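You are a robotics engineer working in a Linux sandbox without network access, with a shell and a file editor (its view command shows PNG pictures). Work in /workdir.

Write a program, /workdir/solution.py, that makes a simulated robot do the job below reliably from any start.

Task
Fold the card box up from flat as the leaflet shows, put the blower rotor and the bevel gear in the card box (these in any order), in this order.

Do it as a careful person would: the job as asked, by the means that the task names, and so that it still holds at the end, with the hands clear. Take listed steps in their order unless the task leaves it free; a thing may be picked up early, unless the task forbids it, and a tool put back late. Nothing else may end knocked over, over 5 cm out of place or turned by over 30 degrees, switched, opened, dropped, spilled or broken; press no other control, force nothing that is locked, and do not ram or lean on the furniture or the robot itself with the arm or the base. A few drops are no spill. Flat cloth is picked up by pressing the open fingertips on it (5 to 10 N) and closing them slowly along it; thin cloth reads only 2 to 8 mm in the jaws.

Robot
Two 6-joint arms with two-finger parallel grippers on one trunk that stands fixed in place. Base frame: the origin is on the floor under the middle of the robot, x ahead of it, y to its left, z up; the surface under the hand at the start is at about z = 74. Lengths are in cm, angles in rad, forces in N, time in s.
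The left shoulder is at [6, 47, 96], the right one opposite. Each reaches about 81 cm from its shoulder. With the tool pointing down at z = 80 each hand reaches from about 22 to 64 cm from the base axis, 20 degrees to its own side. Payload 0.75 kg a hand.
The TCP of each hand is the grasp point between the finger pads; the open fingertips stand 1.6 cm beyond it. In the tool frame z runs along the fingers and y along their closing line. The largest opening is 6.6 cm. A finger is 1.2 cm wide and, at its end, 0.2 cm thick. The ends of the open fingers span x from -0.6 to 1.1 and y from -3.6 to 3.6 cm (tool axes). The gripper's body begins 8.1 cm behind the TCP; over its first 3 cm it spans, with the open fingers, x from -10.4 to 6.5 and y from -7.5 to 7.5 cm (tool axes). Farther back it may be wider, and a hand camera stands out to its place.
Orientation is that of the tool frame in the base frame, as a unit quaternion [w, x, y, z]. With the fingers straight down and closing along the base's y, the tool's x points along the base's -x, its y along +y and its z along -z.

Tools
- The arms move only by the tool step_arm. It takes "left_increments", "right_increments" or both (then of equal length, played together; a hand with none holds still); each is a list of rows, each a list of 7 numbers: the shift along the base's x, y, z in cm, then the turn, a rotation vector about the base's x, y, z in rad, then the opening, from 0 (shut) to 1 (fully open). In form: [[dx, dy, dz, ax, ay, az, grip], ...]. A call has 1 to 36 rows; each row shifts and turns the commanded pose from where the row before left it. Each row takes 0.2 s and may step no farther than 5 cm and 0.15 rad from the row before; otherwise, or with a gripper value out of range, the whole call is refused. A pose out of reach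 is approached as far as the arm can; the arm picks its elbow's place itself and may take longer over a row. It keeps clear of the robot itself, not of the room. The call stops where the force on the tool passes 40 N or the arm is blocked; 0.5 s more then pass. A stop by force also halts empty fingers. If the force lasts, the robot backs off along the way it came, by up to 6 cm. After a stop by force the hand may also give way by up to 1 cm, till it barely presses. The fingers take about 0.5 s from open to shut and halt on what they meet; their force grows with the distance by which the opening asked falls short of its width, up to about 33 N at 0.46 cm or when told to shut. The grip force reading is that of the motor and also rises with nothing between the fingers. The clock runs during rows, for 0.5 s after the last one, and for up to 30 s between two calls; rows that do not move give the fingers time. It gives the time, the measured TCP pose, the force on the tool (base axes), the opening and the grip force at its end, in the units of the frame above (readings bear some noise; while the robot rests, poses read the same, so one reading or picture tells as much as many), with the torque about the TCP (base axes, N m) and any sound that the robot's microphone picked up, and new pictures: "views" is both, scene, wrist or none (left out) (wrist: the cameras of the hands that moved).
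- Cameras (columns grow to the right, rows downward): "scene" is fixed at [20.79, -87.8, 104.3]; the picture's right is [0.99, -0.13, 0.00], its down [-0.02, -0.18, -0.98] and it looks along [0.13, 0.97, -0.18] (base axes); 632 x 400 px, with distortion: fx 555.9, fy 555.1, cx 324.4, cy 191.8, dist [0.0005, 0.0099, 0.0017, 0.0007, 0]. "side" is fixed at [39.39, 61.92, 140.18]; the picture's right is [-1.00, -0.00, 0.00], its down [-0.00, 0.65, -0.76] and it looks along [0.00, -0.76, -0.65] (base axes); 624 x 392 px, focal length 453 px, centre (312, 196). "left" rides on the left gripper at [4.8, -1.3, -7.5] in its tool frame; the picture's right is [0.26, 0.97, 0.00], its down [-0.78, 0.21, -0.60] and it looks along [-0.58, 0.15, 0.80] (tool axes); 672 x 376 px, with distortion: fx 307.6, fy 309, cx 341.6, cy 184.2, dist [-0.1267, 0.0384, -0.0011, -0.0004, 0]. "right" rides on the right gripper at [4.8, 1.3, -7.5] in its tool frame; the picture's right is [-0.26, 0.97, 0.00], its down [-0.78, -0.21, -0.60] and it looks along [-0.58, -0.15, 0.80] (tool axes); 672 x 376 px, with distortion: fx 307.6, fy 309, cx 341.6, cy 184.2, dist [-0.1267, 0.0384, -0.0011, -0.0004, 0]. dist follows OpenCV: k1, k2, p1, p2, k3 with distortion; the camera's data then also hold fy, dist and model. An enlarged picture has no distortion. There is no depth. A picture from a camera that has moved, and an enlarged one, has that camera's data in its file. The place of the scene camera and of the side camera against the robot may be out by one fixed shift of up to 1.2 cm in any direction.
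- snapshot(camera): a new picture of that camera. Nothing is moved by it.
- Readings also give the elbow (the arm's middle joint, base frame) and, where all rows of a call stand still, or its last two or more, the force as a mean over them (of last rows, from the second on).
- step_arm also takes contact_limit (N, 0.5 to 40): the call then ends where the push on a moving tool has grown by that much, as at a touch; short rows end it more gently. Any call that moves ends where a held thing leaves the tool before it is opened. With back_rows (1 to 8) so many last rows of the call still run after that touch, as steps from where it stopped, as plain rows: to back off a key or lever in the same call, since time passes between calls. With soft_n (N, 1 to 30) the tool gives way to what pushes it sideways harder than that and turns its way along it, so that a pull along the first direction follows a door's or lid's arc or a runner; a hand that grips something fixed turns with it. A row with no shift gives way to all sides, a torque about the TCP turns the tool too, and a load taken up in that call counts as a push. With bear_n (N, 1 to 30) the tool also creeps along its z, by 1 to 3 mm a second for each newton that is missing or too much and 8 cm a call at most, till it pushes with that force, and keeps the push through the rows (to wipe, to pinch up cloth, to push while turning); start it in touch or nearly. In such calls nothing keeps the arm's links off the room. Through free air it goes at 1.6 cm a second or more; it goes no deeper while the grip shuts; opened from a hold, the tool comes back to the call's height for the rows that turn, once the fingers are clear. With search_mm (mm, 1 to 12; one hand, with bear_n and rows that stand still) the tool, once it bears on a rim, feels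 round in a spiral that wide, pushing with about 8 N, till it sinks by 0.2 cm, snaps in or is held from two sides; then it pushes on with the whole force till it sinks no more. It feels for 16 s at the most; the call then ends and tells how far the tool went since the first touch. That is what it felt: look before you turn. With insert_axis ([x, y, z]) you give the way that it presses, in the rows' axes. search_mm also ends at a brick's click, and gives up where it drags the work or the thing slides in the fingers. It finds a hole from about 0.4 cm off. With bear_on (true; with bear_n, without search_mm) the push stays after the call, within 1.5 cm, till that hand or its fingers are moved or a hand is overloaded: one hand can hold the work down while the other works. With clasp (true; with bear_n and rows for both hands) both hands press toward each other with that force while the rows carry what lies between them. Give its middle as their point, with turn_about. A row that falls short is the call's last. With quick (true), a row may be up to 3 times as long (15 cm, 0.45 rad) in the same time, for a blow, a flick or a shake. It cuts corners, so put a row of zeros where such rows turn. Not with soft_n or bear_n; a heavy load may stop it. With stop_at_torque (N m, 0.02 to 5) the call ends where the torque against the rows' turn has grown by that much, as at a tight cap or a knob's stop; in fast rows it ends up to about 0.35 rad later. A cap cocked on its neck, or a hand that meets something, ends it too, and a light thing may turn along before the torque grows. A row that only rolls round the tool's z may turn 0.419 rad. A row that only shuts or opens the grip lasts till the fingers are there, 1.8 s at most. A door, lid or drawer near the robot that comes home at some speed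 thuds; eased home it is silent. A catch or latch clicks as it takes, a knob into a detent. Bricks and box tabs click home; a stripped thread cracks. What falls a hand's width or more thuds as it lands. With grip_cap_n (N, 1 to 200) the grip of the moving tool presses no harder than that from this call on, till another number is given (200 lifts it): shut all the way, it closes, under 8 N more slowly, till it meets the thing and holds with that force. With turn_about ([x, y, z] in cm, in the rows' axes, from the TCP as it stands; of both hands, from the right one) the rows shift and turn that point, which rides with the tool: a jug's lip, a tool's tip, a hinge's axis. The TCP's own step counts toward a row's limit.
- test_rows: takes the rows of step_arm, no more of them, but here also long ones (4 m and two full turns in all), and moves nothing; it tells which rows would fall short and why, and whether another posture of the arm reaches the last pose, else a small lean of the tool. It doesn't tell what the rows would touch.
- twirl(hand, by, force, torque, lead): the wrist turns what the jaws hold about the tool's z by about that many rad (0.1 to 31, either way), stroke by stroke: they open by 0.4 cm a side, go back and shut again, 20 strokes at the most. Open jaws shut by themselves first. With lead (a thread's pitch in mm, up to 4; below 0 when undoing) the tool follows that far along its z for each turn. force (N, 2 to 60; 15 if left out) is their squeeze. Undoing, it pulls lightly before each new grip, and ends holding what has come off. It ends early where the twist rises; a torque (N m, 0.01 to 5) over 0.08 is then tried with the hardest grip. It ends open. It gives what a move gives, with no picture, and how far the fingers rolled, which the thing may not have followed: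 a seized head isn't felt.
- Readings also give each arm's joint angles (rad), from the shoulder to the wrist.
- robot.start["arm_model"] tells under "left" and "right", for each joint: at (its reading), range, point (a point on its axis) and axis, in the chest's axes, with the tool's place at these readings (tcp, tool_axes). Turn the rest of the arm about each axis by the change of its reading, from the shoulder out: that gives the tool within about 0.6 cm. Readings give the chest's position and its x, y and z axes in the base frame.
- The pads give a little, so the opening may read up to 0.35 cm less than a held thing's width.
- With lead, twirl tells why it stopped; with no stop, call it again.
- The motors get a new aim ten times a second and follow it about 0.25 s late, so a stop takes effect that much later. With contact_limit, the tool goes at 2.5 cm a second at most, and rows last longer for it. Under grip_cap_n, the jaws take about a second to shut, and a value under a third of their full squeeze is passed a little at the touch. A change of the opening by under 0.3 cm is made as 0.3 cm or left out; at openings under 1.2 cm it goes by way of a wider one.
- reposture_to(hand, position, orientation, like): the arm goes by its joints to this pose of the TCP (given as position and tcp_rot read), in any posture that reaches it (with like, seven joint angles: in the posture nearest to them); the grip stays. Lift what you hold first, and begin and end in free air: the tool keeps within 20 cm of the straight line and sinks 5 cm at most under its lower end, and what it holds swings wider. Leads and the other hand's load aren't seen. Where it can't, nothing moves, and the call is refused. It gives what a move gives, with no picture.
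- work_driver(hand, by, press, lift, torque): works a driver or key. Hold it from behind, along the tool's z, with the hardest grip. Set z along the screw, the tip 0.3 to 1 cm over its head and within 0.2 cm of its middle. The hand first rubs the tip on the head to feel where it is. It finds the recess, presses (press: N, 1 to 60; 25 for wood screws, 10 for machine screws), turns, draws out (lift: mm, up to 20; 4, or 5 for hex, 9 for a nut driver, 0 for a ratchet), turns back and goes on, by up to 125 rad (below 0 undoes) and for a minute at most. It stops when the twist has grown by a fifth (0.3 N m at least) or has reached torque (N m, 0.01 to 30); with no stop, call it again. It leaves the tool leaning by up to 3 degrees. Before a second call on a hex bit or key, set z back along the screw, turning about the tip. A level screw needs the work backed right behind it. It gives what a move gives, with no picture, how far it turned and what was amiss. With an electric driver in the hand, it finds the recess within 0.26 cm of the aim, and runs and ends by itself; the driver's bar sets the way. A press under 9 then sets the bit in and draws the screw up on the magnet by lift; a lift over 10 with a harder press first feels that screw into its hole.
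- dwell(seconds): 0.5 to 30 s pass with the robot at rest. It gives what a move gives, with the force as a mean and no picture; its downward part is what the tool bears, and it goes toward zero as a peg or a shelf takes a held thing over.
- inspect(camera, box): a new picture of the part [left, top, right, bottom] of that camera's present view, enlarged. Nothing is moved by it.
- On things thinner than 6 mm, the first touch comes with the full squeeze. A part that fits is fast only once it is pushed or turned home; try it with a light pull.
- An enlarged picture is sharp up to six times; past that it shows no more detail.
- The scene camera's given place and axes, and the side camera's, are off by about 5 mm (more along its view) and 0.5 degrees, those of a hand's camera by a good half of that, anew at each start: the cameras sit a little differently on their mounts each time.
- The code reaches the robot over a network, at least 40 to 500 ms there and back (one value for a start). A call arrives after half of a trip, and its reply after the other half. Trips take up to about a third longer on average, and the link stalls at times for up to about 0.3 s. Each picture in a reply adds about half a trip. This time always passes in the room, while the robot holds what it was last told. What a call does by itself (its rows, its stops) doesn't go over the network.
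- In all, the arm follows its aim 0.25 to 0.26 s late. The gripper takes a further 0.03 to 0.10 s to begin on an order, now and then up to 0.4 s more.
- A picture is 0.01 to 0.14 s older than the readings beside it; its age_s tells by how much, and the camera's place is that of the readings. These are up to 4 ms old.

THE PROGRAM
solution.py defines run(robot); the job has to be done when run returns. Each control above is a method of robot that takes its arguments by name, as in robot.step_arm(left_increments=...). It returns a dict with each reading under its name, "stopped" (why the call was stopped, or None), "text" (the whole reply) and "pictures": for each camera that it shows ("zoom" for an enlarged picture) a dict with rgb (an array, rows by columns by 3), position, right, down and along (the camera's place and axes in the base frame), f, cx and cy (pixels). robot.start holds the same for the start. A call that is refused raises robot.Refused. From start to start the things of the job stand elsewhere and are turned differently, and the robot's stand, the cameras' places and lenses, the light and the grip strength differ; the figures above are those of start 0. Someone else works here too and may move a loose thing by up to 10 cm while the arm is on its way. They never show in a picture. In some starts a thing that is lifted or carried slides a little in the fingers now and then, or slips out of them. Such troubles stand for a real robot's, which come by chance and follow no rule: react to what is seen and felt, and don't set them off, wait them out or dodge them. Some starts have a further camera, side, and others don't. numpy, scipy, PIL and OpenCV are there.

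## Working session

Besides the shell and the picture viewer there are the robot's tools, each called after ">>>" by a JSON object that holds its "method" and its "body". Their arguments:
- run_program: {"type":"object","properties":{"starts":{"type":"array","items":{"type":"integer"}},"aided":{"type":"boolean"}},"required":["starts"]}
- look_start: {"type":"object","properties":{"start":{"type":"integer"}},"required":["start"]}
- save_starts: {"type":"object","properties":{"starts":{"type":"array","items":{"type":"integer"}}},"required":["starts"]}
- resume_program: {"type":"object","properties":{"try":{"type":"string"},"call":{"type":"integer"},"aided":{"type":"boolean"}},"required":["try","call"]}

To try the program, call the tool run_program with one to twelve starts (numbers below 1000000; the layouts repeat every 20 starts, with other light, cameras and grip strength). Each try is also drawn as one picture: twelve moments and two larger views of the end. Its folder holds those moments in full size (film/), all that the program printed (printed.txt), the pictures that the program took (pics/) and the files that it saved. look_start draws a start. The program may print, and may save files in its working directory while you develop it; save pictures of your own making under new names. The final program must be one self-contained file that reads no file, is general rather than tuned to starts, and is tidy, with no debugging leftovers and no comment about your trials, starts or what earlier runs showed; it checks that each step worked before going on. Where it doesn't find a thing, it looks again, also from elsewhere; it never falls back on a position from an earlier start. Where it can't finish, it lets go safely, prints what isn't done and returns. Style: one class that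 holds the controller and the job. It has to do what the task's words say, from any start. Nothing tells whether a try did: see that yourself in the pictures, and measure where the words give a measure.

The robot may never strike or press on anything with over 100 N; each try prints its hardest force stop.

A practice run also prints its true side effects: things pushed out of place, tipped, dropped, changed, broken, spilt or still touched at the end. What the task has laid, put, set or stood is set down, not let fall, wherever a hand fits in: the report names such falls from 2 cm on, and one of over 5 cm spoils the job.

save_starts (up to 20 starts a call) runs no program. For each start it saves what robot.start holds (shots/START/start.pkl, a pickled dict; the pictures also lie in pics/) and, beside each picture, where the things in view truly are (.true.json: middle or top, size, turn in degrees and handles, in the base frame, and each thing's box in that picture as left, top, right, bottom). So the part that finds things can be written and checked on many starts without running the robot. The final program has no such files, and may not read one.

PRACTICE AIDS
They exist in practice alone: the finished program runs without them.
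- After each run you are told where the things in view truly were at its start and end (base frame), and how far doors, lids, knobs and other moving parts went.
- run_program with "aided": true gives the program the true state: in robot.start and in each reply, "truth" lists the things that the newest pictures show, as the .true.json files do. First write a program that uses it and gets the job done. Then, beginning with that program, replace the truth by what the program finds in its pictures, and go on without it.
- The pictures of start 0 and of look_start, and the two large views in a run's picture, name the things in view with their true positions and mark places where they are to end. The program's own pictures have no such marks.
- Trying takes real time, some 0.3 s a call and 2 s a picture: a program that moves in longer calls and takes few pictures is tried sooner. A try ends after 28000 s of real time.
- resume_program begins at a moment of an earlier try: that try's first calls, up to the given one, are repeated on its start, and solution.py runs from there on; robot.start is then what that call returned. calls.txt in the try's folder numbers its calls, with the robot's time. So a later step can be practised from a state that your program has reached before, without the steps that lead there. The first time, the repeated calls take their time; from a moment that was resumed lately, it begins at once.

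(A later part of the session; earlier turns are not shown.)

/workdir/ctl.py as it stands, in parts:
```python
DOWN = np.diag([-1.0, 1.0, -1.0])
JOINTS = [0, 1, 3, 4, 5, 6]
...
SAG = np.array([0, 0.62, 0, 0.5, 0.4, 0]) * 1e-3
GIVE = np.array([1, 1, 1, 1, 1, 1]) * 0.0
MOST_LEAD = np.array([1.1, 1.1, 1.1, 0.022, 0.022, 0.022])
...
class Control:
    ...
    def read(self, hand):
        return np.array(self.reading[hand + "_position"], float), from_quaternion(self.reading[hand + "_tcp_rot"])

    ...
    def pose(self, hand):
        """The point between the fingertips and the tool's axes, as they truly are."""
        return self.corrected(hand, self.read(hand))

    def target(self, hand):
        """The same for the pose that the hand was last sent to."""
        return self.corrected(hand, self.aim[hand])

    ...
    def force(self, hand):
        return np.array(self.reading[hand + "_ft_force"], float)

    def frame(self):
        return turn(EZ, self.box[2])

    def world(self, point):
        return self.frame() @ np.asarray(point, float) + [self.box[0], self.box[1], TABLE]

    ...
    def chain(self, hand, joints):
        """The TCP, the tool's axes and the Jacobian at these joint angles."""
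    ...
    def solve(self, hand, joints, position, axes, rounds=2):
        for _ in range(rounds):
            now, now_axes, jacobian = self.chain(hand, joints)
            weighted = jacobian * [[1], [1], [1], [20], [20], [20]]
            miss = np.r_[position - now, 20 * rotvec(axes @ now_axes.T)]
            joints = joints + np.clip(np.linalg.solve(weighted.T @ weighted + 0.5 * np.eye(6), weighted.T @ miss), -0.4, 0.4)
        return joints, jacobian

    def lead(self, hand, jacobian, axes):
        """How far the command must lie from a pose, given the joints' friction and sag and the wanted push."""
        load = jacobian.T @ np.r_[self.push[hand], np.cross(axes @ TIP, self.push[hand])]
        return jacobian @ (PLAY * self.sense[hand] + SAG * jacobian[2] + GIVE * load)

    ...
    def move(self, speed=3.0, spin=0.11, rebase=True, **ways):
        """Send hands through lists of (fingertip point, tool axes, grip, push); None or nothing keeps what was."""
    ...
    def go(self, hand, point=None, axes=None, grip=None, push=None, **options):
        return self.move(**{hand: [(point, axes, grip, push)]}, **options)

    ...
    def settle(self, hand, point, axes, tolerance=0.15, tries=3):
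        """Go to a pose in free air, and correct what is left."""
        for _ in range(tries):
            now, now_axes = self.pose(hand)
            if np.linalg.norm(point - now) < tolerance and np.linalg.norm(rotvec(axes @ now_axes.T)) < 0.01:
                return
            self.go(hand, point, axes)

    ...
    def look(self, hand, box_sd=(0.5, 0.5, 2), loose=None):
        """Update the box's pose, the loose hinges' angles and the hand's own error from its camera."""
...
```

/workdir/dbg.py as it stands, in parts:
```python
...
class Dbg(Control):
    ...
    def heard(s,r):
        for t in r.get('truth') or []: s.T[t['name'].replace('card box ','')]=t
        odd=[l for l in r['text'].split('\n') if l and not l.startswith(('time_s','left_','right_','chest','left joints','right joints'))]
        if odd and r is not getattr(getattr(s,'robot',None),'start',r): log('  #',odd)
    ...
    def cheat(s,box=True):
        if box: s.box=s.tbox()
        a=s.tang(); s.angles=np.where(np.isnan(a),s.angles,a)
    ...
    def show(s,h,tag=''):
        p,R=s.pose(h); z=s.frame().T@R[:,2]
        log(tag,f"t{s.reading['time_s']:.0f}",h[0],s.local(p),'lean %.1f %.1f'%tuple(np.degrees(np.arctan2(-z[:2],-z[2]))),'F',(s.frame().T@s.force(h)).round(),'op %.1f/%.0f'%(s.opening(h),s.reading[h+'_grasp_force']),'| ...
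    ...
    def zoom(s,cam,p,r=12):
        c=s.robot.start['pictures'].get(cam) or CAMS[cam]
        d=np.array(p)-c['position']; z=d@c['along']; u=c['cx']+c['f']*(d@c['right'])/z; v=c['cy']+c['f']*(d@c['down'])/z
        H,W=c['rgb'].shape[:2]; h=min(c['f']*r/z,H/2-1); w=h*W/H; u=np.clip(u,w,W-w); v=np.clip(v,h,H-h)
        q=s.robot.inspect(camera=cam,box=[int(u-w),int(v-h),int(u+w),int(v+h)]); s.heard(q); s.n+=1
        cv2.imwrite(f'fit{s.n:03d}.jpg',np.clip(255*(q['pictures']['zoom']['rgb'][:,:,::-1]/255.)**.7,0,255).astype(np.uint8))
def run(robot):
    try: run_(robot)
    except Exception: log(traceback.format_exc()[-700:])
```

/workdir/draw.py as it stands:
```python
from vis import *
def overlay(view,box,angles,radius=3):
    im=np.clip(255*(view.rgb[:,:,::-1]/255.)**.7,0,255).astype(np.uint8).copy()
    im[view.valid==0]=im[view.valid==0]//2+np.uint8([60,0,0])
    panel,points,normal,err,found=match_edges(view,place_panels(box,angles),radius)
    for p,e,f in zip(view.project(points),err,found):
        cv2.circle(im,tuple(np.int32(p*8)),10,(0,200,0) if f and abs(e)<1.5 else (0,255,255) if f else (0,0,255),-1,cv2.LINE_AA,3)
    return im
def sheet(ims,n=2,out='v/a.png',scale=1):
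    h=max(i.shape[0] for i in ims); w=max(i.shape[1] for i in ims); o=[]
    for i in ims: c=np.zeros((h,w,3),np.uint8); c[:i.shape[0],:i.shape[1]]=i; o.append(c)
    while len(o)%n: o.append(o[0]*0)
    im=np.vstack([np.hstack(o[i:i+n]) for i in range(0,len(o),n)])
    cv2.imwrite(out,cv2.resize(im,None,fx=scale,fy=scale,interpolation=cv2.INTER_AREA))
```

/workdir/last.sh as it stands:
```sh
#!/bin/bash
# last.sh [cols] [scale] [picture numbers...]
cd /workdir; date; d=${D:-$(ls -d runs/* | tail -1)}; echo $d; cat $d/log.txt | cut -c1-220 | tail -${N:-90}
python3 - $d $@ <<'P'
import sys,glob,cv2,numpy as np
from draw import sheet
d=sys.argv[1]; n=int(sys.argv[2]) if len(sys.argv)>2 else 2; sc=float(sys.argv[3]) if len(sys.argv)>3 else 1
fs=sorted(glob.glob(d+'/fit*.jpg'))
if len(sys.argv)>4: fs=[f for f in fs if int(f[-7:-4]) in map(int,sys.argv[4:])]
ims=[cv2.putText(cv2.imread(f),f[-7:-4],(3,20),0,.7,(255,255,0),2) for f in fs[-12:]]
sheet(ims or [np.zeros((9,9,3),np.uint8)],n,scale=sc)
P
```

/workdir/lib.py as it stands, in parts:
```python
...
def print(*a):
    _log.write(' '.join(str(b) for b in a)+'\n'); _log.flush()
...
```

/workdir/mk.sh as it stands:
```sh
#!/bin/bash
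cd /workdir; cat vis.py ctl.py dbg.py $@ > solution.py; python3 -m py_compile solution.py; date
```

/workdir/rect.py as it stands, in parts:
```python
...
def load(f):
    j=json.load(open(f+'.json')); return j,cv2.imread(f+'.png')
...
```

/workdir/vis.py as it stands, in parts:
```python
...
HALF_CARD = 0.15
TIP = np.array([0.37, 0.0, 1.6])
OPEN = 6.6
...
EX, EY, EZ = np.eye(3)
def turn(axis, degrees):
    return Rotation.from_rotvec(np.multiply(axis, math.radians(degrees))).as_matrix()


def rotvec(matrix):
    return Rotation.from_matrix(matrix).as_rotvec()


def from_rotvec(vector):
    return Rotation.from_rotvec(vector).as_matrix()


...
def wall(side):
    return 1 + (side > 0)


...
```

```bash
cd /workdir; N=120 ./last.sh 3 0.6
```

```text
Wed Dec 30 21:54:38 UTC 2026
runs/028_start10
press left miss [ 0.12 -0.18  0.1 ] [-0.2 -0.2 -0. ] F [-3.6  5.6  1.7] T [-0.08, 0.03, -0.01]
press left miss [ 0.18 -0.22  0.46] [-0.2 -0.3  0.1] F [-5.9  7.7  7.6] T [0.03, 0.12, -0.07]
press left miss [ 0.3  -0.37  0.96] [-0.4 -0.3 -0. ] F [-5.8  9.  11.2] T [0.06, 0.2, -0.06]
press left miss [ 0.39 -0.5   1.46] [-0.7 -0.7 -0. ] F [-7.   9.4 17.2] T [0.15, 0.34, -0.07]
press left miss [ 0.52 -0.69  1.96] [-0.9 -0.9 -0. ] F [-7.5  8.6 20.5] T [0.2, 0.37, -0.07]
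side left miss [ 0.01 -1.16  1.95] [-1.4 -1.  -0.6] F [-9.4  9.8 20.1] T [-0.06, 0.18, 0.03]
side left miss [ 0.96 -1.11  1.96] [-2.4 -1.8 -0.2] F [ 6.  -6.5  8.8] T [-0.03, 0.16, -0.09]
side left miss [ 1.52 -0.8   1.97] [-2.2 -2.3  0.4] F [ 8.4 -7.1  7.6] T [-0.01, 0.12, 0.02]
side left miss [ 0.53 -0.82  1.96] [-1.5 -1.3 -0.2] F [-8.4  8.6 18.9] T [-0.06, 0.14, 0.1]
side left miss [ 0.42 -1.58  1.95] [-2.3 -1.7 -0.8] F [ 4.8 -8.9  7.9] T [-0.04, 0.09, 0.07]
side left miss [ 0.56 -0.65  1.97] [-1.2 -1.1 -0.3] F [-6.2 10.7 18.5] T [-0.06, 0.22, -0.14]
side left miss [ 0.95 -0.3   1.96] [-1.1 -1.2  0.2] F [-7.4 11.4 19.7] T [-0.06, 0.14, -0.13]
side left miss [ 0.88 -1.23  1.95] [-2.4 -1.8 -0.2] F [ 6.4 -7.8  9. ] T [-0.02, 0.09, 0.11]
up left miss [ 0.02 -0.05 -0.39] [ 0.2  0.1 -0. ] F [-0.8  0.6 -2.3] T [-0.04, -0.02, 0.06]
far left miss [-0.08 -0.12  0.05] [ 0.  -0.1 -0.1] F [ 4.8 -1.3 -1.2] T [0.02, 0.05, -0.1]
 look3 l 0.92 34 box [35.02 14.17  0.01] d [-0.98  0.74 -0.12] w [-0.9  1.6  3.8] 
near left miss [-0.03  0.28 -0.02] [0.3 0.3 0.1] F [-0.2 -0.8  2. ] T [0.08, 0.03, 0.01]
near left miss [-0.09 -0.13 -0.06] [-0.1  0.2 -0.3] F [ 1.2  0.9 -3.7] T [-0.06, -0.1, 0.01]
near left miss [ 0.04 -0.06  0.08] [ 0.  -0.2  0.1] F [ 1.4 -0.3  1.5] T [0.0, 0.08, -0.05]
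press left miss [-0.04  0.04  0.01] [0.  0.1 0.1] F [-0.5 -0.1  1.6] T [0.03, 0.05, -0.08]
press left miss [0.02 0.07 0.21] [-0.3  0.1 -0.1] F [-4.1  1.   9.2] T [0.03, 0.08, 0.01]
press left miss [0.05 0.07 0.69] [-0.1  0.4 -0.1] F [-7.6  3.4 20.1] T [-0.03, -0.03, -0.02]
press left miss [0.06 0.08 1.18] [-0.2  0.6 -0.1] F [-10.5   6.1  31.5] T [0.12, 0.32, 0.04]
  # ['stops so far: 1, the hardest at 40 N', 'stopped in row 1 (left hand): the force on the tool passed its limit at 40 N (the readings are from after the stop); the commanded pose is now the measured one']
side left miss [0. 0. 0.] [0. 0. 0.] F [ 2.1 -1.2 -1.2] T [-0.06, 0.08, 0.0]
  # ['stops so far: 1, the hardest at 40 N']
side left miss [-0.39  0.12 -0.  ] [ 0.2 -0.   0.3] F [ 4.3 -1.7 -2.3] T [0.01, 0.04, -0.09]
  # ['stops so far: 1, the hardest at 40 N']
side left miss [-0.42  0.15  0.02] [ 0.2 -0.   0.4] F [ 4.5 -1.5 -2.7] T [0.03, 0.05, -0.11]
  # ['stops so far: 1, the hardest at 40 N']
side left miss [-0.55  0.24 -0.01] [-0.2  0.1  0.5] F [-4.1  0.5  1.2] T [-0.03, -0.08, 0.1]
  # ['stops so far: 1, the hardest at 40 N']
side left miss [-0.45  0.05 -0.  ] [0.1 0.2 0.6] F [ 5.5 -1.9 -3.8] T [0.01, 0.1, 0.09]
  # ['stops so far: 1, the hardest at 40 N']
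side left miss [-0.51  0.11 -0.02] [-0.2  0.2  0.4] F [-3.3  2.1  2.6] T [0.02, -0.08, -0.11]
  # ['stops so far: 1, the hardest at 40 N']
side left miss [-0.54  0.12 -0.  ] [-0.1  0.2  0.5] F [-4.8  3.6  2.4] T [-0.02, -0.08, -0.08]
  # ['stops so far: 1, the hardest at 40 N']
side left miss [-0.41  0.03  0.06] [0.1 0.3 0.6] F [ 4.4 -2.4 -2.7] T [0.0, 0.05, 0.1]
  # ['stops so far: 1, the hardest at 40 N']
up left miss [-0.48  0.01 -0.01] [0.  0.2 0.5] F [-1.8  0.8 -3.6] T [-0.08, -0.06, -0.06]
  # ['stops so far: 1, the hardest at 40 N']
  # ['stops so far: 1, the hardest at 40 N']
far right miss [0.07 0.17 0.34] [ 0.2 -0.5 -0.1] F [-3.7 -5.8  0.6] T [-0.08, 0.07, 0.0]
 look4 r 0.95 56 box [35.03 14.17  0.01] d [-0.32  0.    0.14] w [-0.2  7.1 -1.6] 
  # ['stops so far: 1, the hardest at 40 N']
near right miss [ 0.02 -0.08  0.04] [0.2 0.  0. ] F [1.5 0.4 2. ] T [-0.04, 0.07, -0.01]
  # ['stops so far: 1, the hardest at 40 N']
near right miss [ 0.19  0.15 -0.15] [-0.2 -0.3 -0.1] F [-1.8 -2.7 -0.6] T [0.08, -0.04, -0.01]
  # ['stops so far: 1, the hardest at 40 N']
near right miss [-0.15 -0.13  0.25] [ 0.2 -0.   0.3] F [0.5 0.5 2.3] T [0.0, -0.02, -0.03]
  # ['stops so far: 1, the hardest at 40 N']
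press right miss [-0.13  0.08 -0.01] [-0.1  0.4  0.1] F [-3.5 -4.6  4.8] T [-0.01, 0.08, 0.04]
  # ['stops so far: 1, the hardest at 40 N']
press right miss [0.16 0.44 0.5 ] [ 0.7 -0.2 -0.3] F [-2.6 -3.5  5. ] T [-0.08, 0.09, 0.01]
  # ['stops so far: 1, the hardest at 40 N']
press right miss [0.27 0.65 0.98] [ 1.2 -0.4 -0.3] F [-3.8 -7.3  8.7] T [-0.08, 0.09, 0.05]
  # ['stops so far: 1, the hardest at 40 N']
press right miss [0.38 0.84 1.45] [ 1.7 -0.5 -0.3] F [-4.  -6.8 11.8] T [-0.12, 0.18, 0.01]
  # ['stops so far: 1, the hardest at 40 N']
press right miss [0.53 1.03 1.94] [ 2.2 -0.9 -0.4] F [-4.7 -7.  13.4] T [-0.12, 0.07, -0.11]
  # ['stops so far: 1, the hardest at 40 N']
press right miss [0.67 1.3  2.44] [ 2.6 -1.  -0.2] F [-5.  -8.1 19.8] T [-0.16, 0.23, 0.08]
  # ['stops so far: 1, the hardest at 40 N']
side right miss [-0.06  1.69  2.43] [ 2.5 -1.   0.5] F [-7.3 -7.  16.5] T [0.0, 0.09, 0.03]
  # ['stops so far: 1, the hardest at 40 N']
side right miss [0.84 1.45 2.46] [ 2.7 -1.7 -0.6] F [4.5 6.9 8.5] T [0.04, 0.08, 0.02]
  # ['stops so far: 1, the hardest at 40 N']
side right miss [1.51 1.03 2.46] [ 2.8 -1.3 -1.3] F [5.1 5.7 7.7] T [-0.01, 0.03, 0.05]
  # ['stops so far: 1, the hardest at 40 N']
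side right miss [0.62 1.2  2.43] [ 2.5 -1.  -0.5] F [-5.5 -8.4 18.5] T [-0.03, 0.1, -0.08]
  # ['stops so far: 1, the hardest at 40 N']
side right miss [1.04 0.99 2.46] [ 2.4 -1.1 -0.9] F [-5.1 -9.3 17.1] T [-0.09, 0.06, 0.01]
  # ['stops so far: 1, the hardest at 40 N']
side right miss [0.76 1.45 2.48] [ 2.7 -1.7 -0.4] F [3.3 7.9 6.8] T [-0.07, 0.11, 0.0]
  # ['stops so far: 1, the hardest at 40 N']
side right miss [0.49 1.56 2.44] [ 2.7 -1.6 -0.2] F [3.7 7.9 7. ] T [0.05, 0.11, 0.01]
  # ['stops so far: 1, the hardest at 40 N']
side right miss [0.8  1.08 2.44] [ 2.5 -0.7 -0.7] F [ -4.7 -10.4  18.9] T [-0.04, 0.06, 0.0]
  # ['stops so far: 1, the hardest at 40 N']
up right miss [-0.05  0.16 -0.52] [-0.3  0.6 -0. ] F [-0.4  0.  -4.1] T [0.04, -0.03, 0.04]
  # ['stops so far: 1, the hardest at 40 N']
far right miss [ 0.02 -0.14  0.11] [ 0.2  0.  -0.2] F [-3.5 -5.2  0.9] T [0.09, -0.06, 0.07]
 look5 r 0.55 21 box [35.02 14.16  0.01] d [-0.24  0.36  0.1 ] w [ 0.8  6.8 -1.8] 
  # ['stops so far: 1, the hardest at 40 N']
near right miss [ 0.13 -0.15 -0.01] [ 0.  -0.  -0.2] F [-0.1 -0.1  1.9] T [-0.06, 0.05, 0.04]
  # ['stops so far: 1, the hardest at 40 N']
near right miss [ 0.11  0.25 -0.22] [-0.1 -0.  -0.2] F [-1.1 -2.2 -1.1] T [0.02, -0.07, 0.01]
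  # ['stops so far: 1, the hardest at 40 N']
near right miss [-0.17 -0.13  0.16] [-0.3 -0.   0.5] F [1.2 1.3 1.1] T [-0.09, -0.01, -0.08]
  # ['stops so far: 1, the hardest at 40 N']
press right miss [ 0. -0. -0.] [0.1 0.  0.1] F [-0.4  1.   2.5] T [-0.07, 0.07, -0.08]
  # ['stops so far: 1, the hardest at 40 N']
press right miss [-0.05 -0.11  0.17] [-0.2  0.2 -0.1] F [-2.1 -2.9  5.7] T [-0.1, 0.11, 0.02]
  # ['stops so far: 1, the hardest at 40 N']
press right miss [-0.03 -0.1   0.66] [-0.2  0.1 -0.1] F [-3.3 -7.2 12.8] T [-0.18, 0.18, 0.05]
  # ['stops so far: 1, the hardest at 40 N']
press right miss [0.11 0.09 1.18] [ 0.2 -0.2 -0.1] F [-5.7 -7.8 16.8] T [-0.22, 0.33, 0.11]
  # ['stops so far: 1, the hardest at 40 N']
press right miss [0.33 0.47 1.67] [ 0.9 -0.7 -0.2] F [-6.3 -9.1 21.1] T [-0.24, 0.25, 0.01]
  # ['stops so far: 1, the hardest at 40 N']
press right miss [0.53 0.7  2.18] [ 1.3 -0.9 -0.3] F [ -5.8 -11.4  23.8] T [-0.26, 0.31, 0.01]
  # ['stops so far: 1, the hardest at 40 N']
side right miss [-0.07  1.16  2.19] [ 1.8 -0.9  0.3] F [-8.5 -9.4 23.2] T [-0.02, 0.21, 0.01]
  # ['stops so far: 1, the hardest at 40 N']
side right miss [0.89 1.15 2.22] [ 2.6 -1.4  0.1] F [ 2.3  3.6 12.7] T [-0.07, 0.16, 0.09]
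  # ['stops so far: 1, the hardest at 40 N']
side right miss [1.61 1.   2.25] [ 3.1 -2.  -0.7] F [ 7.6  6.4 10.2] T [-0.04, 0.11, -0.02]
  # ['stops so far: 1, the hardest at 40 N']
side right miss [0.65 1.   2.22] [ 2.2 -1.2 -0.3] F [-6.  -9.3 21.7] T [-0.02, 0.17, -0.09]
  # ['stops so far: 1, the hardest at 40 N']
side right miss [0.98 0.56 2.19] [ 1.7 -1.1 -0.5] F [ -6.7 -12.   22.1] T [-0.01, 0.2, 0.15]
  # ['stops so far: 1, the hardest at 40 N']
side right miss [0.93 1.51 2.24] [ 3.  -1.9 -0. ] F [4.1 7.6 9.8] T [0.0, 0.13, -0.16]
  # ['stops so far: 1, the hardest at 40 N']
side right miss [0.57 1.83 2.23] [ 3.2 -1.9  0.4] F [ 4.2  8.5 10.4] T [-0.02, 0.12, -0.13]
  # ['stops so far: 1, the hardest at 40 N']
side right miss [0.6  0.81 2.18] [ 1.9 -1.3  0.1] F [ -6.4 -11.7  23. ] T [-0.11, 0.22, 0.24]
  # ['stops so far: 1, the hardest at 40 N']
up right miss [-0.16  0.08 -0.1 ] [0.1 0.1 0.3] F [ 0.7 -0.1 -3. ] T [0.04, -0.03, 0.05]
```

```bash
cd /workdir; cat > cal3.py <<'E'
from cal import *
PLAY = np.array([4.5, 11.0, 8.5, 2.5, 2.5, 5.5]) * 1e-3
D=pickle.load(open('runs/028_start10/cal.pkl','rb'))
seg=[];cur=[]
for r in D:
    if r[0]=='far': cur=[]; seg.append(cur)
    if r[0] in('press','side'): cur.append(r)
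for n,s in enumerate(seg):
    if n==2: s=s[:4]
    E=[];T=[];E0=[]
    for tag,h,a,r,q,F,Tq,J,sense in s:
        e=np.linalg.solve(J,np.r_[r[0]-a[0],rotvec(r[1]@a[1].T)]); E0.append(e); E.append(e-PLAY*sense)
        T.append(J.T@np.r_[F,np.array(Tq)*100]/100*1); T[-1]=J[:3].T@F/100+J[3:].T@np.array(Tq)
    E,T=np.array(E),np.array(T)
    print(n,s[0][1])
    if n in(1,4):
        for e,e0,t in zip(E,E0,T): print('  ',np.int32(e*1000),np.int32(e0*1000),t.round(1))
    print(' kp',[round(np.polyfit(E[:,j],T[:,j],1)[0]) for j in range(6)],[round(np.corrcoef(E[:,j],T[:,j])[0,1],2) for j in range(6)])
E
python3 cal3.py
```

```text
0 left
 kp [69, 131, 147, 49, 142, 8] [np.float64(0.95), np.float64(0.82), np.float64(0.97), np.float64(0.85), np.float64(0.73), np.float64(0.59)]
1 left
   [ -2 -10   0  -2   0   0] [ 0  0 -5 -2 -1  3] [-0.2  0.4  1.6  0.   1.2  0.1]
   [-3 -9 -1  0  2 -4] [ 0  1 -7  0  0  0] [-0.4  0.4  1.8 -0.   1.3 -0. ]
   [ -3 -14  -3  -1   9  -2] [  0  -3 -10  -2   6   3] [-0.1 -2.   1.4  0.   2.  -0.1]
   [ -3 -18 -12   1  22  -6] [  0  -7 -21   0  20   0] [-0.5 -3.7  0.9 -0.1  2.3 -0.1]
   [ -3 -28 -11   0  23  -5] [  0 -17 -20  -1  20   0] [-0.2 -6.5 -0.2 -0.   2.6 -0.1]
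   [ -2 -33 -20   0  31  -5] [  1 -22 -28  -1  28   0] [ 0.3 -8.4 -1.2  0.1  2.6 -0.1]
   [ 17 -35 -14   3  15   5] [ 12 -24 -22   1  17   0] [ 0.6 -8.2 -0.8  0.3  2.6  0. ]
   [ -6 -10 -36   4   0 -11] [ -2 -21 -28   2  -2  -6] [-0.2 -6.5 -5.3 -0.1 -1.8 -0.1]
   [-15  -9 -40  -5   0  -5] [-10 -20 -31  -8  -2   0] [-1.2 -6.2 -5.7 -0.4 -2.1  0. ]
   [  6 -38  -9   0   7   5] [  2 -27 -18  -2  10   0] [ 0.5 -7.8 -1.   0.3  2.3  0.1]
   [ 15  -8 -41   5   5   2] [ 11 -19 -33   2   3  -3] [ 0.9 -6.2 -5.6  0.3 -2.   0.1]
   [ -4 -37 -11  -1  16  -9] [  0 -26 -19  -2  18  -3] [-0.9 -7.4 -0.7 -0.3  2.4 -0.1]
   [-12 -37 -10  -6  14  -8] [ -8 -26 -19  -5  17  -3] [-0.6 -8.  -0.8 -0.2  2.7 -0.1]
   [  4  -8 -40   3   1   1] [  0 -19 -31   2  -1  -3] [-0.2 -6.9 -5.9 -0.  -2.1  0.1]
 kp [54, 146, 184, 38, 144, 13] [np.float64(0.86), np.float64(0.61), np.float64(0.98), np.float64(0.6), np.float64(0.71), np.float64(0.85)]
2 left
 kp [73, 243, 292, 23, 98, -23] [np.float64(0.67), np.float64(1.0), np.float64(0.95), np.float64(0.35), np.float64(0.98), np.float64(-0.86)]
3 right
 kp [61, 164, 141, -12, 160, 1] [np.float64(0.83), np.float64(0.74), np.float64(0.98), np.float64(-0.4), np.float64(0.71), np.float64(0.08)]
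4 right
   [  0 -11  -6   3   0  -4] [ 0  0  1  1 -2 -3] [ 0.4 -1.3 -0.8  0.1 -0.1  0.1]
   [  0 -14  -7   4  11  -6] [ 0 -3  0  2  8  0] [ 0.  -2.   0.1 -0.   0.8 -0. ]
   [  0 -24  -4   3  20  -6] [  0 -13   0   1  17   0] [-0.7 -4.6 -0.  -0.3  1.7 -0.1]
   [  0 -34  -2   3  21  -6] [  0 -23  -1   0  18  -1] [ 0.1 -6.1 -0.2 -0.   2.1 -0.1]
   [  0 -39  -5   3  20  -5] [  0 -28  -9   0  18   0] [-0.1 -8.1 -0.9 -0.1  2.2 -0. ]
   [  0 -45 -10   4  28  -5] [  0 -34 -18   1  25   0] [-1.  -9.2 -1.  -0.4  2.6 -0. ]
   [ 16 -48  -3   4  11   5] [ 11 -37 -11   7  13   0] [ 0.7 -9.3 -1.3  0.2  2.2 -0. ]
   [ -8 -20 -32   8   5 -13] [ -3 -31 -24   5   3  -8] [ 0.2 -7.3 -4.8 -0.2 -1.  -0.1]
   [-20 -19 -34   1  -5  -7] [-15 -30 -26   0  -7  -1] [-1.3 -7.  -6.2 -0.6 -1.9  0. ]
   [  3 -45  -9   2   5   5] [ -1 -34 -18   5   8   0] [-0.4 -8.8 -1.4 -0.1  1.9  0.1]
   [-14 -44 -10  -1  14  -9] [ -9 -33 -18   1  16  -4] [-0.7 -8.6 -0.7 -0.3  2.5 -0.1]
   [  5 -16 -38   2  -1   6] [  0 -27 -30   0  -4   0] [ 0.4 -6.7 -5.7  0.  -1.8  0.2]
   [ 13 -17 -37   5  -4   5] [  9 -28 -29   3  -7   0] [ 0.7 -7.1 -6.2  0.  -2.   0.1]
   [ -5 -48  -2  -2   5  -8] [  0 -37 -11  -1   8  -3] [-0.6 -8.9 -0.8 -0.4  2.4 -0.2]
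 kp [48, 140, 165, 37, 139, 13] [np.float64(0.73), np.float64(0.77), np.float64(0.97), np.float64(0.43), np.float64(0.81), np.float64(0.76)]
```

```bash
cd /workdir; python3 - <<'E'
s=open('ctl.py').read()
s=s.replace("GIVE = np.array([1, 1, 1, 1, 1, 1]) * 0.0","GIVE = 1 / np.array([6500, 28000, 16000, 2500, 2500, 1300])")
s=s.replace('''    def lead(self''','''    def reaches(self, hand, point, axes, margin=0.04):
        """Whether the arm can take this pose with its joints inside their ranges and the elbow still bent."""
        axes = self.twist[hand].T @ axes
        position = point - self.offset[hand] - axes @ TIP
        joints, (start, start_axes) = self.joints(hand), self.read(hand)
        swing = rotvec(axes @ start_axes.T)
        for t in np.linspace(0.2, 1, 5):
            joints, _ = self.solve(hand, joints, start + (position - start) * t, from_rotvec(swing * t) @ start_axes, 3)
        low, high = np.array(self.robot.start["arm_model"][hand]["range"])[JOINTS].T
        return (np.linalg.norm(self.chain(hand, joints)[0] - position) < 0.1
                and (joints > low + margin).all() and (joints < high - margin).all())

    def lead(self''')
open('ctl.py','w').write(s)
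s=open('dbg.py').read()
s=s.replace("'left joints','right joints'","'left joints','right joints','stops so far') and 'it has an f' not in l")
s=s.replace("and not l.startswith(('time_s','left_','right_','chest','left joints','right joints','stops so far') and 'it has an f' not in l))]","and not l.startswith(('time_s','left_','right_','chest','left joints','right joints','stops so far')) and 'it has an f' not in l]")
open('dbg.py','w').write(s)
E
cat > job.py <<'E'


class Job(Dbg):
    def tool(self, yaw=0.0, lean_x=0.0, lean_y=0.0):
        """Tool axes: fingers down, turned by yaw, the wrist tipped toward the box's +x and +y."""
        return self.frame() @ turn(EY, lean_x) @ turn(EX, -lean_y) @ turn(EZ, yaw) @ DOWN

    def prise(self, hand, hinge, index, out, length, yaw, cap):
        out, hinge = np.array(out, float), np.array([*hinge, HALF_CARD])
        axis = self.frame() @ np.cross(out, EZ)
        axes = turn(axis, -3.2) @ self.tool(yaw)
        spot = hinge + out * (length + 0.3 - OPEN / 2)
        self.go(hand, self.world(spot + 6 * EZ), axes, 1)
        self.look(hand, (0.5, 0.5, 2), {index: 3})
        self.go(hand, self.world(spot + 2.2 * EZ), axes)
        self.look(hand, (0.2, 0.2, 0.5))
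        self.settle(hand, self.world(spot + 0.7 * EZ), axes, 0.1)
        self.show(hand, 'above')
        self.move(**{hand: [(self.world(spot), axes), (None, None, None, -20 * EZ)]})
        self.show(hand, 'down')
        point, axes = self.target(hand)
        opening = OPEN
        for step in range(7):
            opening -= 0.31
            axes = turn(axis, 0.3) @ axes
            self.go(hand, point, axes, opening / OPEN, grip_cap_n=cap, rebase=False)
            self.show(hand, step)
            if self.reading[hand + "_grasp_force"] > 6 and self.opening(hand) > opening + 0.08:
                break
        pivot, grip = self.world(hinge), (self.opening(hand) - 0.7) / OPEN
        arc = [(pivot + turn(axis, a) @ (point - pivot), turn(axis, a) @ axes, grip) for a in np.arange(6, 50, 6)]
        self.move(**{hand: [pose for pose in arc if self.reaches(hand, *pose[:2])]})
        self.show(hand, 'up')
        self.move(**{hand: [(None, None, 1, np.zeros(3)), (None, None, 1), (self.target(hand)[0] + 2 * EZ + self.frame() @ out * 0.5, None, 1)]}, grip_cap_n=200)
        self.go(hand, self.world(spot + 7 * EZ), self.tool(yaw))
        self.angles[index] = 12
        self.look(hand, (1.5, 1.5, 3), {index: 10})
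        self.show(hand, 'rel')

    def hold(self, hand, spot, axes, newtons=16):
        self.go(hand, self.world([*spot, 10]), axes, 0)
        self.go(hand, self.world([*spot, 1.5]))
        self.move(**{hand: [(self.world([*spot, 0.4]),), (None, None, None, -newtons * EZ)]})
        self.show(hand, 'hold')

    def leave(self, hand, height=9):
        self.move(**{hand: [(None, None, None, np.zeros(3)), (self.target(hand)[0] + height * EZ,)]})
E
cat > e10.py <<'E'
def run_(robot):
    x=Job(robot); x.cheat(); h='left'; W=x.world
    for s in (1,-1):
        for k in range(3):
            x.prise(h,(6.65*s,0),wall(s),(s,0,0),6.25,90,13)
            if x.angles[wall(s)]>11: break
    x.go(h,W([0,6,12]))
    for s in (1,-1):
        x.hold('right',(-3*s,-7.5),x.tool(-90,0,-32))
        def P(r,z): return W([s*(6.65+r-3.3),3.5,z])
        x.go(h,P(7,8),x.tool(90,0,10),1); x.look(h,(.5,.5,2),{wall(s):5}); x.go(h,P(7,1.5)); x.go(h,P(6.8,.6)); x.show(h,'start')
        a0=x.angles[wall(s)]
        if a0<8: return
        drop=6.25*math.sin(math.radians(a0))-.6
        way=[P(6.25*math.cos(math.radians(a))-.6,6.25*math.sin(math.radians(a))-drop) for a in np.linspace(a0,62,6)]
        x.move(speed=1,left=[(p,) for p in way]); x.show(h,'62')
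        x.go(h,P(-3,3.9),speed=1.5); x.show(h,'over'); x.zoom('scene',W([0,0,3]),14)
        for z in (2.5,1.5,1,.6):
            x.go(h,P(-4.2,z),speed=1.5); x.show(h,z)
            if x.force(h)[2]>12: break
        x.zoom('scene',W([0,0,3]),14)
        x.move(left=[(P(-3.5,4),),(P(0,9),),(P(2,11),)]); x.show(h,'rel')
        x.leave('right'); x.cheat(); x.look(h,(.5,.5,2),{wall(s):10})
E
./mk.sh job.py e10.py; grep -n "odd=" dbg.py
```

```text
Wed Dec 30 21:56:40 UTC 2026
21:        odd=[l for l in r['text'].split('\n') if l and not l.startswith(('time_s','left_','right_','chest','left joints','right joints','stops so far')) and 'it has an f' not in l]
```

>>> {"method": "run_program", "body": {"starts": [10], "aided": true}}

```text
start 10: the program ran to its end; ended at 136 s after 105 calls; force stops 0; side effects: om box is still touched; picture: runs/029_start10/film.png
truly, at the start (base frame, cm): card box middle [35.0, 14.2, 74.1], turned -90.0 degrees; blower rotor middle [31.6, -16.5, 75.7], turned -112.0 degrees; card box inside top [35.4, 14.2, 74.3], turned -90.0 degrees; bevel gear middle [39.0, -19.6, 75.6], turned -112.0 degrees; card box left back ear middle [44.8, 27.6, 74.1], turned to 0.0 degrees (shut 90.0, open 0.0); card box left outer wall middle [35.1, 28.2, 74.1], turned to 0.0 degrees (shut 90.0, open 0.0); card box left wall top middle [35.1, 31.7, 74.1], turned to 0.0 degrees (shut 90.0, open 0.0); card box back wall middle [44.9, 14.2, 74.1], turned to 0.0 degrees (shut 90.0, open 0.0); card box left inner wall middle [35.1, 35.1, 74.1], turned to 0.0 degrees (shut 90.0, open 0.0); card box right inner wall middle [35.0, -6.7, 74.1], turned to 0.0 degrees (shut 90.0, open 0.0); order tray middle [35.3, -18.0, 74.6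], turned -112.0 degrees; card box right wall top middle [35.0, -3.3, 74.1], turned to 0.0 degrees (shut 90.0, open 0.0); card box right outer wall middle [35.0, 0.2, 74.1], turned to 0.0 degrees (shut 90.0, open 0.0); card box left front ear middle [25.4, 27.7, 74.1], turned to 0.0 degrees (shut 90.0, open 0.0); card box right front ear middle [25.3, 0.7, 74.1], turned to 0.0 degrees (shut 90.0, open 0.0); card box right back ear middle [44.7, 0.7, 74.1], turned to 0.0 degrees (shut 90.0, open 0.0)
truly, at the end (base frame, cm): card box middle [32.1, 14.5, 74.1], turned -85.0 degrees; blower rotor middle [31.6, -16.5, 75.7], turned -112.0 degrees; card box inside top [32.5, 14.6, 74.3], turned -85.0 degrees; bevel gear middle [39.0, -19.6, 75.6], turned -112.0 degrees; card box back wall middle [41.9, 15.5, 74.2], turned to 0.0 degrees (shut 90.0, open 0.0); card box right outer wall middle [33.5, 0.6, 74.2], turned to 0.0 degrees (shut 90.0, open 0.0); card box right front ear middle [23.8, 0.2, 74.2], turned to 0.1 degrees (shut 90.0, open 0.0); card box right wall top middle [33.8, -2.9, 74.2], turned to 0.0 degrees (shut 90.0, open 0.0); card box left back ear middle [40.5, 28.9, 74.2], turned to 0.2 degrees (shut 90.0, open 0.0); card box front wall middle [22.4, 13.6, 74.2], turned to 0.1 degrees (shut 90.0, open 0.0); card box right inner wall middle [34.1, -6.3, 74.2], turned to 0.0 degrees (shut 90.0, open 0.0); card box right back ear middle [43.1, 2.0, 74.2], turned to 0.1 degrees (shut 90.0, open 0.0); card box left outer wall middle [30.8, 28.5, 74.2], turned to 0.0 degrees (shut 90.0, open 0.0); card box left wall top middle [30.5, 31.9, 74.2], turned to -0.0 degrees (shut 90.0, open 0.0); card box left inner wall middle [30.1, 35.4, 74.2], turned to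 -0.0 degrees (shut 90.0, open 0.0); card box left front ear middle [21.2, 27.0, 74.2], turned to 0.1 degrees (shut 90.0, open 0.0)
truly, parts that move: card box left back ear turns from 90 (shut) to 0 (open) degrees: 0 at the start, 0 to 0.2 on the way, 0.2 at the end; card box left outer wall turns from 90 (shut) to 0 (open) degrees: 0 at the start, 0 to 0.1 on the way, 0 at the end; card box left wall top turns from 90 (shut) to 0 (open) degrees: 0 at the start, 0 to 0 on the way, -0 at the end; card box back wall turns from 90 (shut) to 0 (open) degrees: 0 at the start, 0 to 0.3 on the way, 0 at the end; card box left inner wall turns from 90 (shut) to 0 (open) degrees: 0 at the start, 0 to 0 on the way, -0 at the end; card box right inner wall turns from 90 (shut) to 0 (open) degrees: 0 at the start, 0 to 0 on the way, 0 at the end; card box right wall top turns from 90 (shut) to 0 (open) degrees: 0 at the start, 0 to 0 on the way, 0 at the end; card box right outer wall turns from 90 (shut) to 0 (open) degrees: 0 at the start, 0 to 0.1 on the way, 0 at the end
```

```bash
cd /workdir; N=120 ./last.sh 3 0.6
```

```text
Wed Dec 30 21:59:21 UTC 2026
runs/029_start10
 look1 l 1.00 114 box [35.05 14.36 -0.38] d [-0.05 -0.16  0.04] w [-2.9 -0.3  3.2] 
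 look2 l 0.96 80 box [35.07 14.38 -0.36] d [-0.09 -0.21  0.02] w [-2.6 -0.3  3.3] 
above t7 l [9.91 0.   0.87] lean 3.2 -0.2 F [ 1. -2.  2.] op 6.6/0 |  box[35.  14.2  0. ] t0
down t9 l [9.95 0.04 0.18] lean 3.1 0.2 F [-1. -0. 28.] op 6.5/0 |  box[35.  14.2  0. ] t0
0 t10 l [9.91 0.03 0.16] lean 2.7 0.4 F [ 2. -2. 17.] op 6.6/0 |  box[35.  14.2  0. ] t0
1 t11 l [10.08  0.06  0.14] lean 2.3 0.5 F [ 5. -3. 16.] op 6.0/3 |  box[35.1 14.2  0. ] t0
2 t13 l [10.04  0.06  0.14] lean 2.1 0.7 F [ 7. -3. 16.] op 5.9/7 |  box[35.1 14.2  0. ] t0
up t14 l [9.13 0.3  1.57] lean -26.6 -0.2 F [ 6. -5. 14.] op 5.2/0 |  box[34.4 14.3  2. ] t0
 look3 l 1.00 101 box [34.31 14.43  1.31] d [-0.06 -0.22  0.08] w [-2.9 -0.   3.1] B2
rel t18 l [10.65 -0.27  7.35] lean -0.1 0.4 F [-5.  6.  1.] op 6.6/0 |  box[34.1 14.3  2. ] t0
 look4 l 1.00 108 box [34.32 14.45  1.33] d [-0.06 -0.22  0.07] w [-3.  -0.2  3.1] B1
 look5 l 1.00 80 box [34.29 14.48  1.35] d [-0.01 -0.28  0.04] w [-2.7 -0.4  3.1] B1
above t23 l [9.93 0.06 0.83] lean 3.3 -0.0 F [ 0. -1.  2.] op 6.6/0 |  box[34.1 14.3  2. ] t0
down t25 l [9.96 0.09 0.18] lean 2.8 0.0 F [-1.  2. 27.] op 6.5/0 |  box[34.1 14.3  2. ] t0
0 t26 l [9.94 0.09 0.18] lean 2.7 -0.2 F [ 2. -1. 18.] op 6.5/0 |  box[34.1 14.3  2. ] t0
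1 t27 l [10.12  0.06  0.16] lean 2.2 0.1 F [ 5. -3. 16.] op 6.2/0 |  box[34.1 14.4  2. ] t0
2 t28 l [10.05  0.08  0.18] lean 2.1 0.2 F [ 7. -3. 16.] op 5.8/2 |  box[34.2 14.4  2. ] t0
3 t29 l [10.03  0.09  0.19] lean 1.9 0.3 F [ 7. -3. 16.] op 5.8/13 |  box[34.2 14.4  2. ] t0
up t31 l [9.24 0.35 1.3 ] lean -20.7 -0.2 F [ 8. -6. 14.] op 5.0/0 |  box[33.6 14.5  3. ] t0
 look6 l 1.00 102 box [33.54 14.66  2.84] d [ 0.02 -0.29  0.09] w [-2.9 -0.1  3. ] B2
rel t35 l [10.77 -0.6   7.24] lean 0.1 0.2 F [-6.  5.  1.] op 6.6/0 |  box[33.3 14.5  3. ] t0
 look7 l 0.99 107 box [33.53 14.64  2.83] d [ 0.02 -0.29  0.05] w [-2.9 -0.3  3. ] B2
 look8 l 1.00 80 box [33.5  14.66  2.82] d [ 0.1  -0.34  0.06] w [-2.5 -0.5  3.1] B2
above t40 l [ 9.92 -0.08  0.83] lean 3.3 -0.1 F [ 2. -1.  2.] op 6.6/0 |  box[33.3 14.5  3. ] t0
down t41 l [ 9.9  -0.    0.21] lean 2.6 0.3 F [-1. -0. 28.] op 6.5/0 |  box[33.3 14.5  3. ] t0
0 t43 l [10.   -0.03  0.18] lean 2.1 0.4 F [ 5. -5. 16.] op 6.3/0 |  box[33.3 14.5  3. ] t0
1 t44 l [9.95 0.01 0.18] lean 2.0 0.4 F [ 7. -6. 15.] op 6.0/1 |  box[33.3 14.6  3. ] t0
2 t45 l [9.93 0.02 0.19] lean 1.9 0.7 F [ 7. -5. 15.] op 6.0/9 |  box[33.3 14.6  3. ] t0
up t47 l [9.18 0.32 1.31] lean -20.4 -0.0 F [ 7. -5. 14.] op 5.2/0 |  box[32.5 14.7  5. ] t0
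 look9 l 0.99 101 box [32.63 14.81  4.97] d [ 0.13 -0.34  0.11] w [-2.9 -0.1  2.9] B2
rel t51 l [10.83 -0.52  7.23] lean 0.3 0.4 F [-6.  6.  0.] op 6.6/0 |  box[32.2 14.7  5. ] t0
 look10 l 0.93 94 box [32.66 14.75  4.73] d [ 0.12 -0.32  0.09] w [-2.7  0.   3. ] B2
  # ["left hand out of reach, approached as far as the arm can: row 1 (row 1: the arm would meet the robot's body; short by 2.7 cm and 0.017 rad)"]
 look11 l 0.93 95 box [32.66 14.75  4.73] d [ 0.12 -0.32  0.06] w [-2.6  0.1  3. ] B2
  # ["left hand out of reach, approached as far as the arm can: row 1 (row 1: the arm would meet the robot's body; short by 2.5 cm and 0.0 rad)"]
  # ["left hand out of reach, approached as far as the arm can: row 1 (row 1: the arm would meet the robot's body; short by 2.5 cm and 0.0 rad)"]
  # ["left hand out of reach, approached as far as the arm can: row 1 (row 1: the arm would meet the robot's body; short by 2.7 cm and 0.0 rad)"]
above t58 l [-9.54 -0.06  5.99] lean -3.2 -0.0 F [ 4. -6. -2.] op 6.6/0 |  box[32.2 14.7  5. ] t0
  # ["left hand out of reach, approached as far as the arm can: row 1 (row 1: the arm would meet the robot's body; short by 2.8 cm and 0.0 rad)"]
down t59 l [-9.55 -0.05  5.99] lean -3.2 -0.0 F [ 4. -5. -2.] op 6.6/0 |  box[32.2 14.7  5. ] t0
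0 t61 l [-9.77  0.09  5.99] lean -2.3 -0.4 F [-1.  3. -1.] op 6.3/0 |  box[32.2 14.7  5. ] t0
1 t62 l [-9.81 -0.07  6.05] lean -2.1 -0.0 F [-1.  3. -2.] op 6.0/0 |  box[32.2 14.7  5. ] t0
2 t63 l [-9.76 -0.19  6.11] lean -2.1 0.1 F [-2.  3. -0.] op 5.7/0 |  box[32.2 14.7  5. ] t0
3 t64 l [-9.68 -0.17  6.17] lean -1.6 0.1 F [-1.  3.  0.] op 5.4/0 |  box[32.2 14.7  5. ] t0
4 t66 l [-9.66 -0.17  6.2 ] lean -1.4 0.1 F [-3.  4.  0.] op 5.0/0 |  box[32.2 14.7  5. ] t0
5 t67 l [-9.67 -0.21  6.21] lean -1.1 0.3 F [-3.  4. -1.] op 4.8/0 |  box[32.2 14.7  5. ] t0
6 t69 l [-9.7  -0.15  6.26] lean -0.9 0.2 F [-2.  4. -0.] op 4.5/0 |  box[32.2 14.7  5. ] t0
up t71 l [-2.49 -1.02  4.73] lean 40.1 2.9 F [-6.  5.  1.] op 3.8/0 |  box[32.2 14.7  5. ] t0
 look12 l 0.96 96 box [32.58 14.72  5.04] d [ 0.12 -0.32  0.09] w [-2.5  0.2  3. ] F1 B2
rel t76 l [-9.77  0.16  7.45] lean -0.1 -0.0 F [ 2. -5. -2.] op 6.6/0 |  box[32.2 14.7  5. ] t0
  # ["left hand out of reach, approached as far as the arm can: row 1 (row 1: the arm would meet the robot's body; short by 0.7 cm and 0.017 rad)"]
 look13 l 0.94 90 box [32.65 14.74  4.98] d [ 0.1  -0.33  0.05] w [-2.5  0.3  3. ] B2
  # ["left hand out of reach, approached as far as the arm can: row 1 (row 1: the arm would meet the robot's body; short by 2.2 cm and 0.0 rad)"]
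 look14 l 0.92 86 box [32.65 14.74  4.98] d [ 0.08 -0.33  0.04] w [-2.5  0.3  3. ] B2
  # ["left hand out of reach, approached as far as the arm can: row 1 (row 1: the arm would meet the robot's body; short by 3.0 cm and 0.0 rad)"]
  # ["left hand out of reach, approached as far as the arm can: row 1 (row 1: the arm would meet the robot's body; short by 2.8 cm and 0.0 rad)"]
  # ["left hand out of reach, approached as far as the arm can: row 1 (row 1: the arm would meet the robot's body; short by 2.9 cm and 0.0 rad)"]
above t82 l [-9.89  0.18  6.59] lean -2.5 0.0 F [ 0. -0.  2.] op 6.6/0 |  box[32.2 14.7  5. ] t0
  # ["left hand out of reach, approached as far as the arm can: row 1 (row 1: the arm would meet the robot's body; short by 2.2 cm and 0.0 rad)"]
down t83 l [-9.89  0.19  6.57] lean -2.5 0.0 F [ 1. -1.  3.] op 6.6/0 |  box[32.2 14.7  5. ] t0
0 t84 l [-9.91  0.46  6.34] lean -1.8 -0.6 F [-3.  5.  1.] op 6.3/0 |  box[32.2 14.7  5. ] t0
1 t85 l [-9.8   0.17  6.35] lean -1.6 -0.2 F [-1.  1.  1.] op 6.0/0 |  box[32.2 14.7  5. ] t0
2 t87 l [-9.77  0.16  6.36] lean -1.6 -0.1 F [-2.  2.  0.] op 5.7/0 |  box[32.2 14.7  5. ] t0
3 t88 l [-9.78  0.18  6.37] lean -1.5 -0.2 F [-1.  3. -0.] op 5.4/0 |  box[32.2 14.7  5. ] t0
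4 t90 l [-9.84  0.31  6.39] lean -0.7 -0.3 F [-3.  4.  0.] op 5.0/0 |  box[32.2 14.7  5. ] t0
5 t91 l [-9.79  0.26  6.41] lean -0.6 -0.4 F [-3.  5. -0.] op 4.8/0 |  box[32.2 14.7  5. ] t0
6 t92 l [-9.75  0.25  6.42] lean -0.1 -0.3 F [-2.  4.  2.] op 4.5/0 |  box[32.2 14.7  5. ] t0
up t94 l [-2.22 -0.56  5.14] lean 41.0 2.3 F [-6.  5.  2.] op 3.8/0 |  box[32.2 14.7  5. ] t0
 look15 l 0.96 96 box [32.53 14.75  5.13] d [ 0.09 -0.33  0.07] w [-2.4  0.3  3. ] F1 B2
rel t99 l [-9.83 -0.13  7.47] lean 0.3 0.4 F [ 3. -5. -2.] op 6.6/0 |  box[32.2 14.7  5. ] t0
  # ["left hand out of reach, approached as far as the arm can: row 1 (row 1: the arm would meet the robot's body; short by 0.8 cm and 0.017 rad)"]
 look16 l 0.93 92 box [32.58 14.75  5.12] d [ 0.07 -0.33  0.04] w [-2.4  0.4  3. ] F1 B2
  # ["left hand out of reach, approached as far as the arm can: row 1 (row 1: the arm would meet the robot's body; short by 2.2 cm and 0.017 rad)"]
 look17 l 0.94 90 box [32.59 14.75  5.1 ] d [ 0.04 -0.33  0.02] w [-2.4  0.5  3.1] F1 B2
  # ["left hand out of reach, approached as far as the arm can: row 1 (row 1: the arm would meet the robot's body; short by 2.7 cm and 0.0 rad)"]
  # ["left hand out of reach, approached as far as the arm can: row 1 (row 1: the arm would meet the robot's body; short by 2.8 cm and 0.017 rad)"]
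  # ["left hand out of reach, approached as far as the arm can: row 1 (row 1: the arm would meet the robot's body; short by 2.8 cm and 0.017 rad)"]
above t106 l [-9.86  0.15  6.5 ] lean -2.2 0.0 F [ 1. -0.  2.] op 6.6/0 |  box[32.2 14.7  5. ] t0
  # ["left hand out of reach, approached as far as the arm can: row 1 (row 1: the arm would meet the robot's body; short by 2.1 cm and 0.0 rad)"]
down t106 l [-9.88  0.17  6.48] lean -2.0 -0.2 F [-0.  1.  2.] op 6.6/0 |  box[32.2 14.7  5. ] t0
0 t108 l [-9.94  0.27  6.23] lean -1.8 -0.4 F [-1.  4.  2.] op 6.2/0 |  box[32.2 14.7  5. ] t0
1 t108 l [-9.79  0.08  6.27] lean -1.4 -0.0 F [-1.  3.  1.] op 6.0/0 |  box[32.2 14.7  5. ] t0
2 t110 l [-9.79  0.04  6.29] lean -1.4 -0.0 F [-2.  4.  1.] op 5.7/0 |  box[32.2 14.7  5. ] t0
3 t111 l [-9.79  0.04  6.24] lean -1.3 -0.1 F [-2.  5.  0.] op 5.4/0 |  box[32.2 14.7  5. ] t0
4 t112 l [-9.77  0.    6.21] lean -0.3 -0.1 F [-3.  6.  1.] op 5.0/0 |  box[32.2 14.7  5. ] t0
5 t114 l [-9.76 -0.01  6.22] lean -0.3 -0.1 F [-2.  4. -0.] op 4.8/0 |  box[32.2 14.7  5. ] t0
6 t116 l [-9.76 -0.03  6.23] lean -0.3 -0.1 F [-1.  4.  0.] op 4.5/0 |  box[32.2 14.7  5. ] t0
up t118 l [-2.15 -0.79  4.89] lean 41.0 2.3 F [-5.  4.  2.] op 3.8/0 |  box[32.2 14.7  5. ] t0
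 look18 l 0.96 95 box [32.45 14.75  5.17] d [ 0.04 -0.33  0.04] w [-2.3  0.6  3.1] F1 B2
rel t122 l [-9.85  0.02  7.45] lean 0.3 0.2 F [ 2. -5. -2.] op 6.6/0 |  box[32.2 14.7  5. ] t0
hold t131 r [-3.   -7.55  0.43] lean 0.3 -33.0 F [ 7.  9. 16.] op 0.0/26 |  box[32.2 14.6  6. ] t0
 look19 l 0.99 92 box [32.14 14.7   4.76] d [ 0.15 -0.31  0.03] w [-2.8  0.1  3.2] F1
start t136 l [10.24  3.36  0.62] lean -0.5 10.5 F [ 2. -1.  2.] op 6.6/0 |  box[32.1 14.5  5. ] t0
```

```bash
cd /workdir; python3 - <<'E'
s=open('dbg.py').read()
s=s.replace('''def run(robot):''','''    def hz(s,h,box=(150,60,560,290)):
        q=s.robot.inspect(camera=h,box=list(box)); s.heard(q); s.n+=1
        cv2.imwrite(f'fit{s.n:03d}.jpg',np.clip(255*(q['pictures']['zoom']['rgb'][:,:,::-1]/255.)**.6,0,255).astype(np.uint8))
def run(robot):''')
open('dbg.py','w').write(s)
E
cat > e13.py <<'E'
def run_(robot):
    self=x=Job(robot); x.cheat(); hand='left'; W=x.world
    for yaw in (90,-90):
        out,hinge,length,index,cap=EX,np.array([6.65,0,.15]),6.25,2,13
        axis = self.frame() @ np.cross(out, EZ)
        axes = turn(axis, -3.2) @ self.tool(yaw)
        spot = hinge + out * (length + 0.3 - OPEN / 2)
        self.go(hand, self.world(spot + 6 * EZ), self.tool(0), 1)
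        self.go(hand, self.world(spot + 6 * EZ), axes, 1)
        self.look(hand, (0.5, 0.5, 2))
        self.go(hand, self.world(spot + 2.2 * EZ), axes)
        self.look(hand, (0.2, 0.2, 0.5))
        self.settle(hand, self.world(spot + 0.7 * EZ), axes, 0.1)
        self.move(**{hand: [(self.world(spot), axes), (None, None, None, -20 * EZ)]})
        self.show(hand, 'down'); x.hz(hand)
        point, axes = self.target(hand)
        opening = OPEN
        for step in range(7):
            opening -= 0.31
            axes = turn(axis, 0.3) @ axes
            self.go(hand, point, axes, opening / OPEN, grip_cap_n=cap, rebase=False)
            self.show(hand, step)
            if self.reading[hand + "_grasp_force"] > 6 and self.opening(hand) > opening + 0.08:
                break
        x.hz(hand)
        pivot, grip = self.world(hinge), (self.opening(hand) - 0.7) / OPEN
        for a in (1.5,4,10):
            x.go(hand,pivot + turn(axis, a) @ (point - pivot), turn(axis, a) @ axes, grip,rebase=False); x.show(hand,a); x.hz(hand)
        self.move(**{hand: [(None, None, 1, np.zeros(3)), (None, None, 1), (self.target(hand)[0] + 4 * EZ , None, 1)]}, grip_cap_n=200); x.cheat()
E
./mk.sh job.py e13.py
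```

```text
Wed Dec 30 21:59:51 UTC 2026
```

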